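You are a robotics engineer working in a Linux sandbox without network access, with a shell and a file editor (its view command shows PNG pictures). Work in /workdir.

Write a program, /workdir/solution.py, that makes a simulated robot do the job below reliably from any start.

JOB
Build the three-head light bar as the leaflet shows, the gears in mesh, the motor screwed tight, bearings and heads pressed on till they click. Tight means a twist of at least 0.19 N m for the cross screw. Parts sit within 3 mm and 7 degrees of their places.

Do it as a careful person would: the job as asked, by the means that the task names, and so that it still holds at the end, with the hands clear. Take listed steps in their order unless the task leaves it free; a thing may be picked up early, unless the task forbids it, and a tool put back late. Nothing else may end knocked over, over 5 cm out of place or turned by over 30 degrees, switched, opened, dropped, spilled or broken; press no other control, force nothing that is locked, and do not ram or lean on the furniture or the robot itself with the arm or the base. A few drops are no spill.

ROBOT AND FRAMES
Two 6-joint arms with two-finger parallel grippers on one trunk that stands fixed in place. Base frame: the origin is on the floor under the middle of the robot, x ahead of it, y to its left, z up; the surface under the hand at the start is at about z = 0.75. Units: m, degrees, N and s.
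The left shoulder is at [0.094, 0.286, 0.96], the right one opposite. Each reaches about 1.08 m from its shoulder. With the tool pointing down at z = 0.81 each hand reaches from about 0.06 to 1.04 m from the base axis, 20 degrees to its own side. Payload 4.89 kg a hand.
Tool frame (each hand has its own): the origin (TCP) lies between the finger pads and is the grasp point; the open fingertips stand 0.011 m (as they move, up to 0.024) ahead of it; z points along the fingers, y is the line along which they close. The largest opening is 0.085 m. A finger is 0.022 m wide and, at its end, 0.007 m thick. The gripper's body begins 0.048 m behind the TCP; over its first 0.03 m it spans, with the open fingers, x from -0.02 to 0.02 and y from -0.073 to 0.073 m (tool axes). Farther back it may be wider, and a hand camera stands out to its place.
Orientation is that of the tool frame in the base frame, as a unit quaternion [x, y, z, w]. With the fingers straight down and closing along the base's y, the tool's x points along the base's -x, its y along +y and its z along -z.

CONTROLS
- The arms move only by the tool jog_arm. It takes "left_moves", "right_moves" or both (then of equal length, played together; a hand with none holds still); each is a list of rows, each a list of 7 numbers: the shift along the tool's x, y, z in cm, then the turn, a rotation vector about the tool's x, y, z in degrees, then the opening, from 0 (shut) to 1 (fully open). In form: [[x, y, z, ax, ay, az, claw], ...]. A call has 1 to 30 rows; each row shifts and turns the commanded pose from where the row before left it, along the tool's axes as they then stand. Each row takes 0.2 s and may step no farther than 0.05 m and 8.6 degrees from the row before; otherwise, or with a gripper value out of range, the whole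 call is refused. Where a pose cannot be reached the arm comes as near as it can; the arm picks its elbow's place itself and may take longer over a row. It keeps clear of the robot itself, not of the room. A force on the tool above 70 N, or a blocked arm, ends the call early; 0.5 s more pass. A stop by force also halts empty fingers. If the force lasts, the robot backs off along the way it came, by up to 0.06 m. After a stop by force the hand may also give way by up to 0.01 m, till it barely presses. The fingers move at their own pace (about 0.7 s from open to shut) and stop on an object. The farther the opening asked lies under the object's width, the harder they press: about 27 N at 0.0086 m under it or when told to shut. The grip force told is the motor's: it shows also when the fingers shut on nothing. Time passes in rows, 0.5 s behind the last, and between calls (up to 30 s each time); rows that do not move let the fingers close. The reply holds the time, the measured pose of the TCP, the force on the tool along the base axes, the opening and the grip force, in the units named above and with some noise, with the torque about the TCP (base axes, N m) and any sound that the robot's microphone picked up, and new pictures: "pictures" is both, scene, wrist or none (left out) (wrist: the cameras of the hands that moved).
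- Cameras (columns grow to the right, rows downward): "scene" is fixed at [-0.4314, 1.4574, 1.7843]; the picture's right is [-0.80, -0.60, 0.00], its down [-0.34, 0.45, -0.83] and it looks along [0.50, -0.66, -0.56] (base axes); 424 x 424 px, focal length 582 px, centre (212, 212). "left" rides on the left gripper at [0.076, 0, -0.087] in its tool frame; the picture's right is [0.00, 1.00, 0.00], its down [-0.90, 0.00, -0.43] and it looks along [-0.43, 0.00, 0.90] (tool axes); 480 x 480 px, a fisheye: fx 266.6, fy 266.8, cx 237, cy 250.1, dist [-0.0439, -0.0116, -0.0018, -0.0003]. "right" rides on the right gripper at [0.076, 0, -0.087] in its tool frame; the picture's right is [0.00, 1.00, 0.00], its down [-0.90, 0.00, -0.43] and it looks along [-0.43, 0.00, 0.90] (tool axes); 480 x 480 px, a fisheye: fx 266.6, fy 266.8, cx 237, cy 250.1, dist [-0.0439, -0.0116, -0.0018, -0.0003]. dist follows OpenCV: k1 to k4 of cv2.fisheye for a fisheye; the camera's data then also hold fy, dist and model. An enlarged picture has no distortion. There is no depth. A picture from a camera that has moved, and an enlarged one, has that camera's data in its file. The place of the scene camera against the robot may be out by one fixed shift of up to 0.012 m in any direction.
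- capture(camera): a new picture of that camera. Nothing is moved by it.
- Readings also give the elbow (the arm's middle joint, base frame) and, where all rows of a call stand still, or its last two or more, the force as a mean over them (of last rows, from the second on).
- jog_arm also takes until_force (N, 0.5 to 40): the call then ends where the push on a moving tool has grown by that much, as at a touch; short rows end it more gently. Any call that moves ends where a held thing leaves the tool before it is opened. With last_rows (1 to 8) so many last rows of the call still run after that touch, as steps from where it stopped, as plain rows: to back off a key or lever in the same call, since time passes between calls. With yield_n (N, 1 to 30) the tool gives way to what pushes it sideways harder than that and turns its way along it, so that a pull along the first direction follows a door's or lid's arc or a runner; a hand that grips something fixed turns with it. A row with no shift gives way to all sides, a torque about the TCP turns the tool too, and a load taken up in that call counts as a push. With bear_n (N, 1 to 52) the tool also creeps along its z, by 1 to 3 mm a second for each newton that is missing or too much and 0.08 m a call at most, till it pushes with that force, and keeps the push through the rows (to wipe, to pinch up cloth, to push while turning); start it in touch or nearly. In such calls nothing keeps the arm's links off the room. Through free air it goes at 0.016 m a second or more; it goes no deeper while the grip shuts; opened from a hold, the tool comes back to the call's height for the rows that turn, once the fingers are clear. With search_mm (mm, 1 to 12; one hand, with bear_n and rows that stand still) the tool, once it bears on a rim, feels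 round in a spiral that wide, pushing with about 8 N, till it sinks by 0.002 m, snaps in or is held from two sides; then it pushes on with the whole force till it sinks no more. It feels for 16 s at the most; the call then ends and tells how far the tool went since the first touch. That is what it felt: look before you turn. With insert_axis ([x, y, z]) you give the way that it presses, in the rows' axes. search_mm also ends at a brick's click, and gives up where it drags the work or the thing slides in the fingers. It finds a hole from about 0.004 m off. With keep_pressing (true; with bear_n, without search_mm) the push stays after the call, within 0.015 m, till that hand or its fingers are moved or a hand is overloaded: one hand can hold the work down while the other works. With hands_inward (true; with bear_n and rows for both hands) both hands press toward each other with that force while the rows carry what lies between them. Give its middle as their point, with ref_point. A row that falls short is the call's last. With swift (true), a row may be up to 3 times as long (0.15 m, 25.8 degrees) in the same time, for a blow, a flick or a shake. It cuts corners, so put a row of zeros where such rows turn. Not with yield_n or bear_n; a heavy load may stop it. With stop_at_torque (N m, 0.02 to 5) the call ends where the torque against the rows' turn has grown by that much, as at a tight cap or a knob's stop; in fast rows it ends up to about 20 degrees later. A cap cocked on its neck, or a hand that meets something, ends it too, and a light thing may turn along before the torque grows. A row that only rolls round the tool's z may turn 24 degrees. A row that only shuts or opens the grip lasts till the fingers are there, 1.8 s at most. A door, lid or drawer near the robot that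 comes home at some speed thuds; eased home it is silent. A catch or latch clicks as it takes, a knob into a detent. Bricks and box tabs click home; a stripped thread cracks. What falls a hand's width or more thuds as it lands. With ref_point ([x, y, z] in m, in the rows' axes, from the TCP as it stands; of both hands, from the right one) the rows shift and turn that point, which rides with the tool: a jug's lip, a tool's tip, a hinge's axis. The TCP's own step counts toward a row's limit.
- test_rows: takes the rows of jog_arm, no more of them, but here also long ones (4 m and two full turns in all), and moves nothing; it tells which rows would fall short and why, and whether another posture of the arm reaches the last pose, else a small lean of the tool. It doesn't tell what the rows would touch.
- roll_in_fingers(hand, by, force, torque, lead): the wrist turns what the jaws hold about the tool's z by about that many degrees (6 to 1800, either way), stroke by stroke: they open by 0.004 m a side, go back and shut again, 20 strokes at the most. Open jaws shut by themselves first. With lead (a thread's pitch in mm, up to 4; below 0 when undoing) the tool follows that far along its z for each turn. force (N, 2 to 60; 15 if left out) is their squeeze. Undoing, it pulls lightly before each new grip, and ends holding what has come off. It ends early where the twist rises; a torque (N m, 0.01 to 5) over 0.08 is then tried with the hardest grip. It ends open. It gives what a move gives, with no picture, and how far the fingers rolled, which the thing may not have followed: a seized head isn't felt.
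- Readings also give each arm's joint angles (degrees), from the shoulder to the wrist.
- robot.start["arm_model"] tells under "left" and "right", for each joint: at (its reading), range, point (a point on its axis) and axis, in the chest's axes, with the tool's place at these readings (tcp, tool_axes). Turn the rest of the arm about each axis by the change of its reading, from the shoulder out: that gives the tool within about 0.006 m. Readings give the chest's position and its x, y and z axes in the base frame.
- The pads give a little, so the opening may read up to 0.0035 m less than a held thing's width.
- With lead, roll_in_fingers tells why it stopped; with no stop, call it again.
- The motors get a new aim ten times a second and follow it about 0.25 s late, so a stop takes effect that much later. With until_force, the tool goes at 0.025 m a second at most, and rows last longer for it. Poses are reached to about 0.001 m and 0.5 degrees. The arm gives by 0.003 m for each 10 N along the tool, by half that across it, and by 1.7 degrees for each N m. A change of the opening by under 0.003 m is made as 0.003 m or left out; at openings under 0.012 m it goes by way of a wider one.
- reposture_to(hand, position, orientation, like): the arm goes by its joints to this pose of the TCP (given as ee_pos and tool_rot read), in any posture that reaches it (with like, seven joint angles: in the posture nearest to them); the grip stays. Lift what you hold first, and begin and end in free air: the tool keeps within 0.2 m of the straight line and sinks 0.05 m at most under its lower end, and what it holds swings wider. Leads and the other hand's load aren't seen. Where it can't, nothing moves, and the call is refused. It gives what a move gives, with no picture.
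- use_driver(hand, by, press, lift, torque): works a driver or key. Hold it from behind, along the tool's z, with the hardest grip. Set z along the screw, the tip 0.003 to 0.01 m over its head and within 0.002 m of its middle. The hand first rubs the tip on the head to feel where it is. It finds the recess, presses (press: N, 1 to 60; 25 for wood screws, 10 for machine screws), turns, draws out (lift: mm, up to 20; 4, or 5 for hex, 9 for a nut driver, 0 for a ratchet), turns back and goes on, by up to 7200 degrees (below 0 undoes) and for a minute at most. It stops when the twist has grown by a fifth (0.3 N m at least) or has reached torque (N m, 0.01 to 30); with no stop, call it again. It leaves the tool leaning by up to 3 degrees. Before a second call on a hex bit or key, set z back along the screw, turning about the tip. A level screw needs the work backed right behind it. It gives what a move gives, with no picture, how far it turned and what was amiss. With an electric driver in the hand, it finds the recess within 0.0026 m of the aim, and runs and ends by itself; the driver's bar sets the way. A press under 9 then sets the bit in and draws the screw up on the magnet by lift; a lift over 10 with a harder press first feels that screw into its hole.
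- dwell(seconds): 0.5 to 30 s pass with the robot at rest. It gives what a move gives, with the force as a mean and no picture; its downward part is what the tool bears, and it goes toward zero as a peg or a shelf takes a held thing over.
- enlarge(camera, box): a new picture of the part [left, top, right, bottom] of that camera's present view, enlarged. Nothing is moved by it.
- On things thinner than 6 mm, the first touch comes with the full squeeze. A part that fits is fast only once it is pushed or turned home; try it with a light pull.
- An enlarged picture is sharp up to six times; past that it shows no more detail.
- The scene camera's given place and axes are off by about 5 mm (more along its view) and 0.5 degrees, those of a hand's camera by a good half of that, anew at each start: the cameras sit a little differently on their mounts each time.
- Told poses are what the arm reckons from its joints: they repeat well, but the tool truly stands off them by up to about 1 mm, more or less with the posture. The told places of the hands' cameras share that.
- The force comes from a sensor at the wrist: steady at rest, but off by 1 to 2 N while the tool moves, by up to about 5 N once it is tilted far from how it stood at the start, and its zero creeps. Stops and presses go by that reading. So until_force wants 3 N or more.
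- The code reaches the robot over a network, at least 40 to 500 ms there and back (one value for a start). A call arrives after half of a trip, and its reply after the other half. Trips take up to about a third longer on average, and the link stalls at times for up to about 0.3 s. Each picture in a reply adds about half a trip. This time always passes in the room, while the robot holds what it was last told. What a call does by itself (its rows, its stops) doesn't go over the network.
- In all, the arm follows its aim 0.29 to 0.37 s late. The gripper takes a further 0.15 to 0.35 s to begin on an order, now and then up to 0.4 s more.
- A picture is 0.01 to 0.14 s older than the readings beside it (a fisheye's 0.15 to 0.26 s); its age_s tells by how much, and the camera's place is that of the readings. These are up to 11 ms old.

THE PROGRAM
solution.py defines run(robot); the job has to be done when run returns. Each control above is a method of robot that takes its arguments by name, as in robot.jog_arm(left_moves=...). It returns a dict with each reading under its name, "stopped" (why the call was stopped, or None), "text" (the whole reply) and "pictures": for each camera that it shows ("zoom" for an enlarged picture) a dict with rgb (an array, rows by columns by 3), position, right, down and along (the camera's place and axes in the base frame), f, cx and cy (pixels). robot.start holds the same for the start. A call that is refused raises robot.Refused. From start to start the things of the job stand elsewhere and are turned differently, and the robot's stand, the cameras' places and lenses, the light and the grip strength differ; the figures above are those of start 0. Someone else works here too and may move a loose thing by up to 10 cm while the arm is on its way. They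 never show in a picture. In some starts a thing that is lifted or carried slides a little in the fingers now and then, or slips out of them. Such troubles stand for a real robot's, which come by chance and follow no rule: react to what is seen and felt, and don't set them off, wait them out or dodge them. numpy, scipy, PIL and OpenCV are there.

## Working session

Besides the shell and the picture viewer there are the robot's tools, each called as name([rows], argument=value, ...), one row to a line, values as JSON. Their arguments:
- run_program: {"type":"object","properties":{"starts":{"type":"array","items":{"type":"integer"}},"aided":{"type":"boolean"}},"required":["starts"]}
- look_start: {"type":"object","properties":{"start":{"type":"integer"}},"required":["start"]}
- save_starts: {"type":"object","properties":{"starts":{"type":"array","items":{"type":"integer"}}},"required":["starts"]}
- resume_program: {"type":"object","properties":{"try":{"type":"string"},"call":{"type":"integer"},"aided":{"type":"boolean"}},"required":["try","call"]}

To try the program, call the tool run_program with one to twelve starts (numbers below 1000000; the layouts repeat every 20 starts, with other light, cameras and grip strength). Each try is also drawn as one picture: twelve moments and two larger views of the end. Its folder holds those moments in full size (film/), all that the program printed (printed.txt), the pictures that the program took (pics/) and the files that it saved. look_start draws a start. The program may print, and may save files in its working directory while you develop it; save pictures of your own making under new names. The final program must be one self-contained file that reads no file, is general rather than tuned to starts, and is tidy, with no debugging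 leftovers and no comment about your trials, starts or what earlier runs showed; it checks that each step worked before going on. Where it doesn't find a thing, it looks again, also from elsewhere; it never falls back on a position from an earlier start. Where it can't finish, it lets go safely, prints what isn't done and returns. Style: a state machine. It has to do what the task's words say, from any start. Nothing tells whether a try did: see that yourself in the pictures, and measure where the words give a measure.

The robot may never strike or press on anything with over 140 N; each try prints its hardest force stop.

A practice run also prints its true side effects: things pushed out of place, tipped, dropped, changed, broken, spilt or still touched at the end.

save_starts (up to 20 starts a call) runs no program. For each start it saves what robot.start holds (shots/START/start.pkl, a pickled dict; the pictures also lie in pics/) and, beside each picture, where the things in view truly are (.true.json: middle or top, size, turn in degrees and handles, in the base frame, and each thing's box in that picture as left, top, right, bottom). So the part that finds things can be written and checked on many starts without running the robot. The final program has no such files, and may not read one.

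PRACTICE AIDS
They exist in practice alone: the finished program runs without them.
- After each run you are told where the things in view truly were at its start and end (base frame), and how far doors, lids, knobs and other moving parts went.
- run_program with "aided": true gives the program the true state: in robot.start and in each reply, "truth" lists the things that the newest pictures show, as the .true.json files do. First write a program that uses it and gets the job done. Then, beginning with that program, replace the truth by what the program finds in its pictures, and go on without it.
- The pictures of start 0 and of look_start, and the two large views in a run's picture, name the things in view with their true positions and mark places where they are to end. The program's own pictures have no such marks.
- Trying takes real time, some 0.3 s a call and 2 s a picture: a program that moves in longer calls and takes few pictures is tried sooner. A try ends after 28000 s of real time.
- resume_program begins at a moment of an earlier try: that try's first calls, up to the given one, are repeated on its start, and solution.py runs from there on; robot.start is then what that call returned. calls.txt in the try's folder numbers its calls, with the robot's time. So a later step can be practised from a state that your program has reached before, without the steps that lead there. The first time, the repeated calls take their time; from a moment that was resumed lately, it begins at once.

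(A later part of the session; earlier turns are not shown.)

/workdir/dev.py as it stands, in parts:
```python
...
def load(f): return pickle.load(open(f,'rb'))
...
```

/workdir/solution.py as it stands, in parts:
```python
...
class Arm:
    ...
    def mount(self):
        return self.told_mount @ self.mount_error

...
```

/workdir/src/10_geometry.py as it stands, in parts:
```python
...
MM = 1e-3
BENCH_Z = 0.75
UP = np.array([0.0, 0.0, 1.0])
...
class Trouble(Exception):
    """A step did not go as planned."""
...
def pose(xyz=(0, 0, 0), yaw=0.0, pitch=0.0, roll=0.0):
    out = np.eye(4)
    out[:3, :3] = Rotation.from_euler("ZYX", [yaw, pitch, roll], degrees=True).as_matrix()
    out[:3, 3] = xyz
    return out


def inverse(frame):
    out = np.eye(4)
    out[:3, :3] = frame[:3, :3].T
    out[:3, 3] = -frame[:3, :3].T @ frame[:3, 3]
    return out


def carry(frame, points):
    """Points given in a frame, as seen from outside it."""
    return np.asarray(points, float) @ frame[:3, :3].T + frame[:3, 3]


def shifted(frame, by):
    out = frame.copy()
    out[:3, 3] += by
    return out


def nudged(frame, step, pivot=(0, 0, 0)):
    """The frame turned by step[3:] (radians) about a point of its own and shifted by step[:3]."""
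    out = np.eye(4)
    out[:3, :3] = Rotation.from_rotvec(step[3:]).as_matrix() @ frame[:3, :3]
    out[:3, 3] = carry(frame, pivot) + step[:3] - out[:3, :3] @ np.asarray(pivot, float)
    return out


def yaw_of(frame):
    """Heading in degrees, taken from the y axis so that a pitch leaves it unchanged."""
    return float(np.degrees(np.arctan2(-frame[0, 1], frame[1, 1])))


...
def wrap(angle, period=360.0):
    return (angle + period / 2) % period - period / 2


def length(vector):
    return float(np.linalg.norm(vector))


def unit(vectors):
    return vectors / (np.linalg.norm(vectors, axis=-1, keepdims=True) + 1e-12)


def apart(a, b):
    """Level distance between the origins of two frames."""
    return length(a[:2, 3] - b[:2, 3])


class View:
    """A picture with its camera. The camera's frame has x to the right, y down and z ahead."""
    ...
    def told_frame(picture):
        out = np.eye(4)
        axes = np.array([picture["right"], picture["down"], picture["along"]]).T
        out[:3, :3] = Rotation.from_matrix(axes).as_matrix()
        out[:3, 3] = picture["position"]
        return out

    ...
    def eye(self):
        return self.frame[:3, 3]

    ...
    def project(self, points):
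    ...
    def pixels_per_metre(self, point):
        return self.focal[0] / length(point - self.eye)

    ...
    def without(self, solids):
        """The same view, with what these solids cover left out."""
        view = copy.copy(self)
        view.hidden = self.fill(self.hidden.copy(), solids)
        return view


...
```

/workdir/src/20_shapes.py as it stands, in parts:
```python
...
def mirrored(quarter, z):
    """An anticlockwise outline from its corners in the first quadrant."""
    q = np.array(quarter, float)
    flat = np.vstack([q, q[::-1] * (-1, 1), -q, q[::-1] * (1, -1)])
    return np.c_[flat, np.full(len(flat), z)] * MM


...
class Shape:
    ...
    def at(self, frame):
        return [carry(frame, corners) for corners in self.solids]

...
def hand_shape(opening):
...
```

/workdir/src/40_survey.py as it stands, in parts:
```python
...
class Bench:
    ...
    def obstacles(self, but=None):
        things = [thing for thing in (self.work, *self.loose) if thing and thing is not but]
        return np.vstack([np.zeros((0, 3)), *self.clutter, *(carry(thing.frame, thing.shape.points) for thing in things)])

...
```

View /workdir/tmp/a.png

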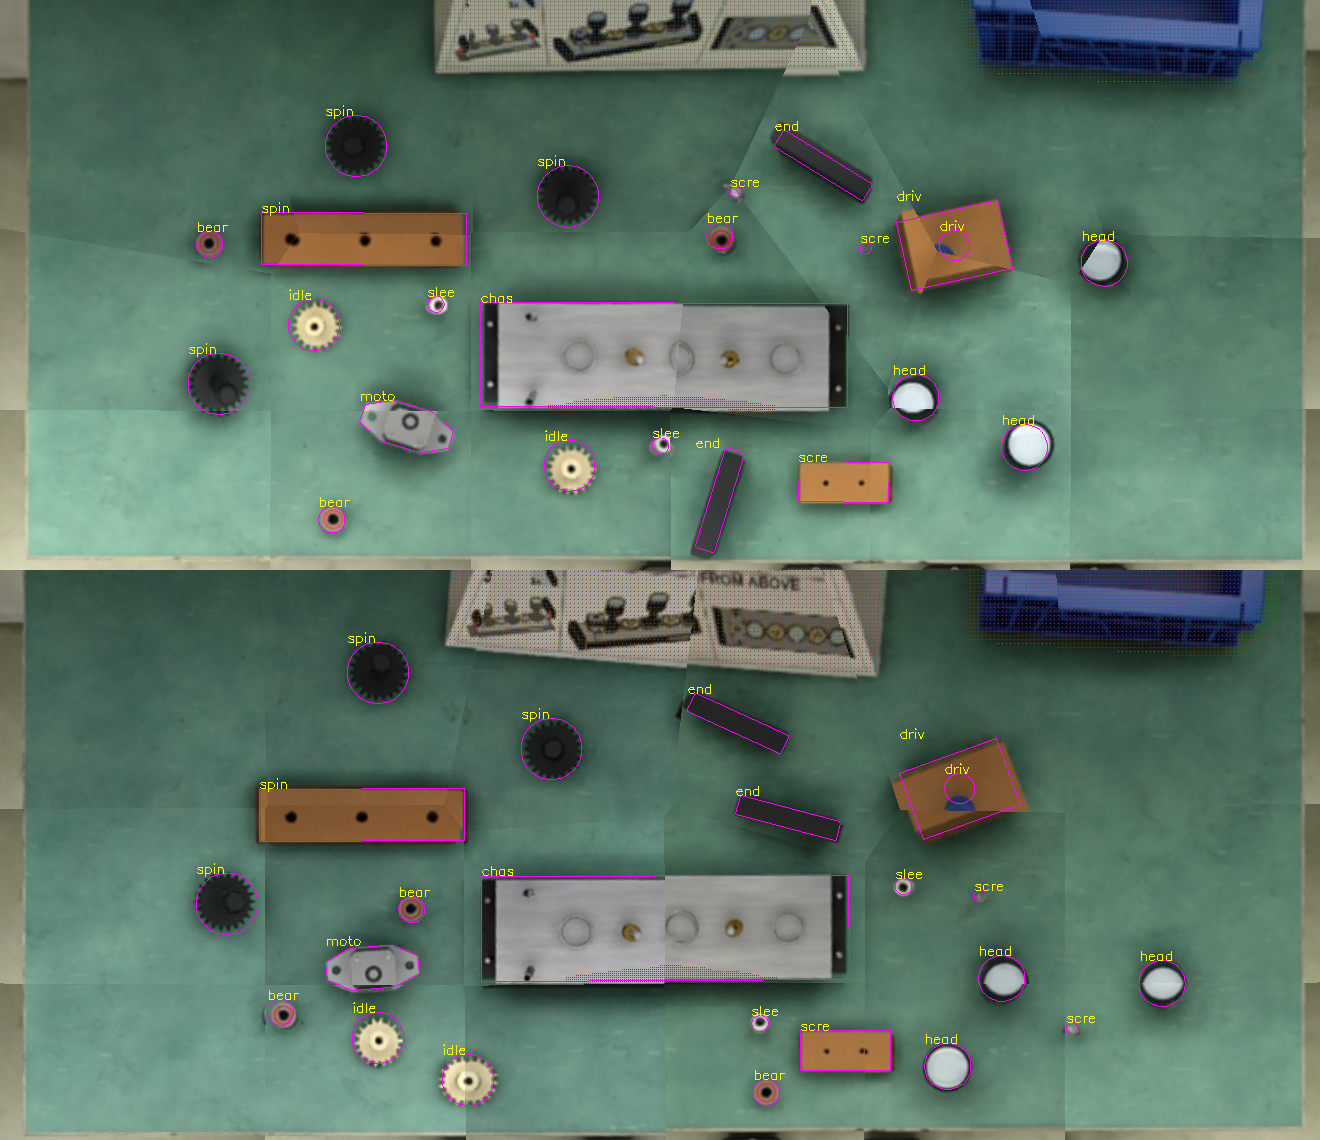

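```bash
cd /workdir && python3 - <<'EOF'
p='/workdir/src/20_shapes.py'; s=open(p).read()
s=s.replace('''    """An anticlockwise outline from its corners in the first quadrant."""
    q = np.array(quarter, float)
    flat = np.vstack([q, q[::-1] * (-1, 1), -q, q[::-1] * (1, -1)])
''','''    """An anticlockwise outline from its corners in the first quadrant, in short pieces since a
    fisheye bends long ones."""
    q = np.array(quarter, float)
    corners = np.vstack([q, q[::-1] * (-1, 1), -q, q[::-1] * (1, -1)])
    flat = np.vstack([np.linspace(a, b, 1 + int(length(b - a) / 50), endpoint=False)
                      for a, b in zip(corners, np.roll(corners, -1, 0))])
''')
open(p,'w').write(s)
EOF
cat > src/50_arm.py <<'EOF'


# ---------------------------------------------------------------------------------------------
# One arm with its gripper and camera
# ---------------------------------------------------------------------------------------------

FLIP = np.diag([-1.0, 1.0, -1.0])       # between the tool's axes and the hand frame's
CAMERA_AT = np.array([-0.0764, 0.0, 0.087])
WIDEST = 0.085
CALL_ROWS = 30
LINK_RADIUS = 0.055


@lru_cache(maxsize=None)
def hand_hull(opening_mm):
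    """The corners of the hand and the planes round each of its pieces, left open toward the wrist
    so that they also hold the way by which the hand comes."""
    shape = hand_shape(opening_mm * MM)
    pieces = [np.unique(ConvexHull(solid).equations.round(6), axis=0) for solid in shape.solids]
    return shape.corners, [planes[planes[:, 2] < 0.9] for planes in pieces]


class Arm:
    def __init__(self, robot, side):
        self.robot, self.side = robot, side
        self.clicks = 0
        self.read(robot.start)
        self.aim = self.frame.copy()
        self.opening = min(self.width, WIDEST)
        self.load = None                    # the thing in the fingers
        self.held = np.eye(4)               # its frame in the hand frame
        self.lens = robot.start["pictures"][side]
        self.mount = inverse(self.frame) @ View.told_frame(self.lens)
        self.mount_error = np.eye(4)
        model = robot.start["arm_model"][side]
        points, across = np.array(model["point"]), np.array(model["axis"][1])
        links = np.diff(points[[1, 3, 4]], axis=0)
        self.base = robot.start["chest position"] + points[0]
        self.span = np.linalg.norm(links - np.outer(links @ across, across), axis=1).sum()
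        self.side_offset = (points[6] - points[0]) @ across
        self.wrist_link = abs((points[6] - points[5]) @ model["axis"][5])
        self.hand_length = abs((points[5] - model["tcp"]) @ model["axis"][6])

    def read(self, reply):
        self.frame = pose(reply[self.side + "_ee_pos"])
        self.frame[:3, :3] = Rotation.from_quat(reply[self.side + "_tool_rot"]).as_matrix() @ FLIP
        self.force = np.array(reply.get(self.side + "_mean force", reply[self.side + "_wrist_force"]))
        self.width = reply[self.side + "_grip_width"]
        self.clicks += "snap" in str(reply.get("heard"))
        return reply

    # -- reach and room

    def range_to(self, frame):
        return length(frame[:2, 3] - self.base[:2])

    def posture(self, frame):
        """The hand's yaw as the joints count it and the line from elbow to wrist; None if out of reach."""
        wrist = carry(frame, self.hand_length * UP) - self.base
        other_base = length(frame[:2, 3] - self.base[:2] * (1, -1))
        if min(self.range_to(frame), length(wrist[:2])) < 0.21 or other_base < 0.33:
            return None
        heading = np.degrees(np.arctan2(wrist[1], wrist[0]) - np.arcsin(self.side_offset / length(wrist[:2])))
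        across = pose(yaw=heading)[:3, 1]
        outward = unit(np.cross(across, frame[:3, 2]))
        corner = wrist - self.wrist_link * outward
        forearm = corner - self.side_offset * across
        roll = np.degrees(np.arctan2(-outward @ frame[:3, 1], outward @ frame[:3, 0]))
        if not 0.165 < length(forearm) < self.span - 0.015 or abs(roll) > 170:
            return None
        rise = np.sqrt(self.span ** 2 - length(forearm) ** 2) / 2
        elbow = forearm / 2 + rise * unit(np.cross(forearm, across))
        yaw = heading + roll + wrap(yaw_of(frame) - heading - roll)
        return yaw, self.base + np.array([elbow, forearm, corner, wrist])

    def turn_to(self, frame):
        """How far the hand has to turn on its way to a frame within reach."""
        here = self.posture(self.aim)
        bearing = np.degrees(np.arctan2(*(self.aim[:3, 3] - self.base)[1::-1]))
        return self.posture(frame)[0] - (here[0] if here else bearing + wrap(yaw_of(self.aim) - bearing))

    def clearance(self, frame, opening, obstacles):
        """The least distance of hand and forearm from the obstacles and the bench; -1 if out of reach."""
        posture = self.posture(frame)
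        if posture is None:
            return -1.0
        corners, pieces = hand_hull(round(opening / MM))
        local = carry(inverse(frame), obstacles)
        local = local[(np.abs(local[:, :2]).max(1) < 0.13) & (local[:, 2] > -0.06)]
        gaps = [(local @ planes[:, :3].T + planes[:, 3]).max(1) for planes in pieces]
        tall = obstacles[obstacles[:, 2] > posture[1][:, 2].min() - 2 * LINK_RADIUS]
        for start, end in zip(posture[1], posture[1][1:]):
            along = np.clip((tall - start) @ (end - start) / length(end - start) ** 2, 0, 1)
            gaps.append(np.linalg.norm(tall - start - np.outer(along, end - start), axis=1) - LINK_RADIUS)
        gaps += [3 * (carry(frame, corners)[:, 2] - BENCH_Z), posture[1][:, 2] - LINK_RADIUS - BENCH_Z]
        return float(np.concatenate(gaps).min())

    # -- moving

    def marks(self, frames, stride):
        """Poses that lead from the present aim through the frames, no farther apart than the stride."""
        marks = [self.aim]
        for end in frames:
            start = marks[-1]
            move = np.r_[end[:3, 3] - start[:3, 3], Rotation.from_matrix(end[:3, :3] @ start[:3, :3].T).as_rotvec()]
            count = int(np.ceil(max(length(move[:3]) / stride, np.degrees(length(move[3:])) / 8.4, 1)))
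            marks += [nudged(start, move * k / count) for k in range(1, count + 1)]
        return marks[1:]

    def jog(self, marks, **options):
        """One call that goes through the marks. Returns why it was stopped, if it was."""
        rows = []
        for start, end in zip([self.aim, *marks], marks):
            step = inverse(start) @ end
            turn = Rotation.from_matrix(step[:3, :3]).as_rotvec(degrees=True)
            rows.append([*(100 * FLIP @ step[:3, 3]).tolist(), *(FLIP @ turn).tolist(), self.opening / WIDEST])
        stopped = self.read(self.robot.jog_arm(**{self.side + "_moves": rows}, **options))["stopped"]
        self.aim = marks[-1]
        if not stopped and not options and length(self.frame[:3] - self.aim[:3]) > 0.03:
            stopped = "it fell short"
        if stopped or options:
            self.anchor()
        return stopped

    def anchor(self):
        """Takes the aim from the readings, allowing for how far the arm gives under its load."""
        self.aim = shifted(self.frame, -self.force * (0.15, 0.15, 0.3) * MM * (length(self.force) > 3))

    def follow(self, frames, stride=0.045, rest=0):
        """Moves through the frames in free air, and stays for some rows at the last."""
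        marks = self.marks([*frames, *[frames[-1]] * rest], stride)
        while marks:
            stopped = self.jog(marks[:CALL_ROWS])
            if not stopped:
                marks = marks[CALL_ROWS:]
            elif self.load is None and "held thing" in stopped:      # a part that the fingertips pressed
                marks = self.marks(marks[np.argmin([length(mark - self.frame) for mark in marks]):], stride)
            else:
                raise Trouble(f"the {self.side} arm stopped: {stopped}")
        if rest >= 2:
            self.anchor()

    def settle(self, frame):
        """Goes to a frame nearby and corrects what the readings say is missing."""
        for _ in range(3):
            self.follow([frame], stride=0.02, rest=3)
            if apart(self.frame, frame) < 0.35 * MM:
                break

    def feel(self, frame, force):
        """Goes slowly toward a frame. Tells whether a touch ended the move."""
        stopped = self.jog(self.marks([frame], max(2 * MM, length(frame[:3, 3] - self.aim[:3, 3]) / 25)),
                           until_force=force)
        if stopped and "as much as was asked" not in stopped:
            raise Trouble(f"the {self.side} arm stopped: {stopped}")
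        return bool(stopped)

    def bear(self, force, **options):
        self.jog([self.aim] * 4, bear_n=force, **options)

    def set_opening(self, opening):
        self.opening = float(min(opening, WIDEST))
        self.follow([self.aim], rest=2)

    # -- looking

    def _view(self, picture):
        camera = View.told_frame(picture)
        camera[:3, 3] = carry(self.frame, CAMERA_AT)
        return View(picture, camera @ self.mount_error).without(hand_shape(self.width).at(self.frame)[:-2])

    def wide_view(self):
        return self._view(self.robot.capture(camera=self.side)["pictures"][self.side])

    def close_view(self, points, margin):
        """An enlarged picture that shows the points with a margin round them."""
        camera = View(self.lens, self.frame @ self.mount @ self.mount_error)
        points = np.atleast_2d(points)
        pixels = camera.project(points)
        extra = margin * camera.pixels_per_metre(points.mean(0))
        low = np.clip(pixels.min(0) - extra, (95, 45), (355, 400))
        high = np.clip(pixels.max(0) + extra, low + 30, (385, 430))
        reply = self.robot.enlarge(camera=self.side, box=[int(round(v)) for v in (*low, *high)])
        return self._view(reply["pictures"]["zoom"])
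EOF
cat > tmp/t16.py <<'EOF'
exec(open('/workdir/dev.py').read())
for s in range(0,20,2):
    S=load(f'shots/{s}/start.pkl')
    class R: start=S
    print(s,*[(Arm(R,k).mount[:3,3]*1000).round(1) for k in ('left','right')],*[np.degrees(Rotation.from_matrix(Arm(R,k).mount[:3,:3]).as_rotvec()).round(2) for k in ('left',)],S['left_ee_pos'],S['right_ee_pos'],S['chest position'])
for f in sorted(glob.glob('runs/008_start0/cal*pkl')):
    P=load(f); print(((inverse(P['hand'])@View.told_frame(P))[:3,3]*1000).round(2),((inverse(P['hand'])@P['frame']@inverse(P['mount_error']))[:3,3]*1000).round(2),yaw_of(P['hand']))
EOF
python3 tmp/t16.py; head -8 runs/008_start0/printed.txt | cut -c1-220
```

```text
0 [-76.7  -0.2  86.8] [-75.4  -1.2  86.4] [113.17 113.14  25.66] [0.5309, 0.4009, 1.0254] [0.6069, -0.2004, 0.999] [0.0, 0.0002, 0.9599]
2 [-76.4  -0.2  87. ] [-76.9  -1.   85.6] [113.18 113.21  25.6 ] [0.5398, 0.1512, 1.0775] [0.6237, -0.3222, 1.0282] [0.0001, -0.0001, 0.9598]
4 [-76.8   0.   86.9] [-75.8  -1.7  85.7] [113.24 113.04  25.59] [0.5527, 0.5631, 1.0025] [0.5591, -0.0372, 1.0753] [-0.0001, 0.0, 0.9599]
6 [-76.4  -0.7  86.9] [-74.7  -0.5  85.9] [113.05 113.21  25.52] [0.548, 0.1184, 1.0238] [0.6657, -0.3171, 1.0214] [0.0001, 0.0001, 0.9599]
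8 [-76.1  -0.5  86.8] [-74.7  -0.1  86. ] [113.03 113.1   25.66] [0.4369, 0.43, 1.0203] [0.5609, -0.0128, 1.0004] [-0.0002, -0.0, 0.9599]
10 [-76.6   0.3  87.3] [-77.2  -1.5  86.2] [113.2  113.16  25.62] [0.6259, 0.4916, 1.0677] [0.5541, -0.0866, 1.0661] [0.0001, -0.0, 0.9601]
12 [-76.9  -0.4  87.1] [-76.2  -1.2  86.1] [113.33 113.16  25.7 ] [0.6134, 0.3775, 1.0509] [0.5462, -0.1266, 1.0707] [0.0001, -0.0, 0.96]
14 [-76.3  -0.7  87.1] [-74.6  -0.4  85.6] [113.11 113.24  25.59] [0.6706, 0.303, 1.0292] [0.51, -0.2321, 1.0662] [0.0001, -0.0001, 0.9601]
16 [-75.9   0.   86.8] [-76.    1.5  85.7] [113.15 113.04  25.56] [0.5503, 0.2773, 1.0727] [0.5541, -0.0833, 1.0467] [-0.0, -0.0, 0.9598]
18 [-76.5  -0.5  86.8] [-75.2   0.   86. ] [113.24 113.11  25.51] [0.5723, 0.3099, 1.0026] [0.5232, -0.2003, 1.054] [0.0, -0.0, 0.9602]
[ 25.8  -39.28  86.7 ] [ 26.34 -38.71  86.4 ] 1.3752659181981397
[ -77.15 -110.93   86.3 ] [ -76.71 -110.42   86.05] 1.3752659181981397
[  24.85 -182.9    86.12] [  25.32 -182.39   85.91] 1.3752659181981397
[-76.9   -0.2   86.54] [-76.41   0.23  86.49] 1.3752659181981397
cal view 0.7632183908045977 [563.98 257.22 747.79] -89.46
cal view 0.9972067039106145 [564.68 255.78 748.18] -89.51
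cal view 0.7251908396946565 [563.15 253.91 747.72] -89.46
cal view 0.9972826086956522 [564.2  256.45 747.74] -89.52
cal 0.7483912483912484 [ 1.200e+00  6.900e-01 -1.000e-02 -6.000e-02  1.700e-01 -1.534e+01
  1.300e-01  1.160e+00 -1.660e+00 -1.590e+00 -3.280e+00  5.980e+00] [ 6.800e-01  1.090e+00 -1.000e-02 -1.500e-01  2.100e-01 -1.537e+01
 -8.000e-02  7.200e-01 -2.090e+00 -1.400e+00 -2.210e+00  6.730e+00]
bearing0 look 0.95 [499.4 579.8 750.3] 0.0
```

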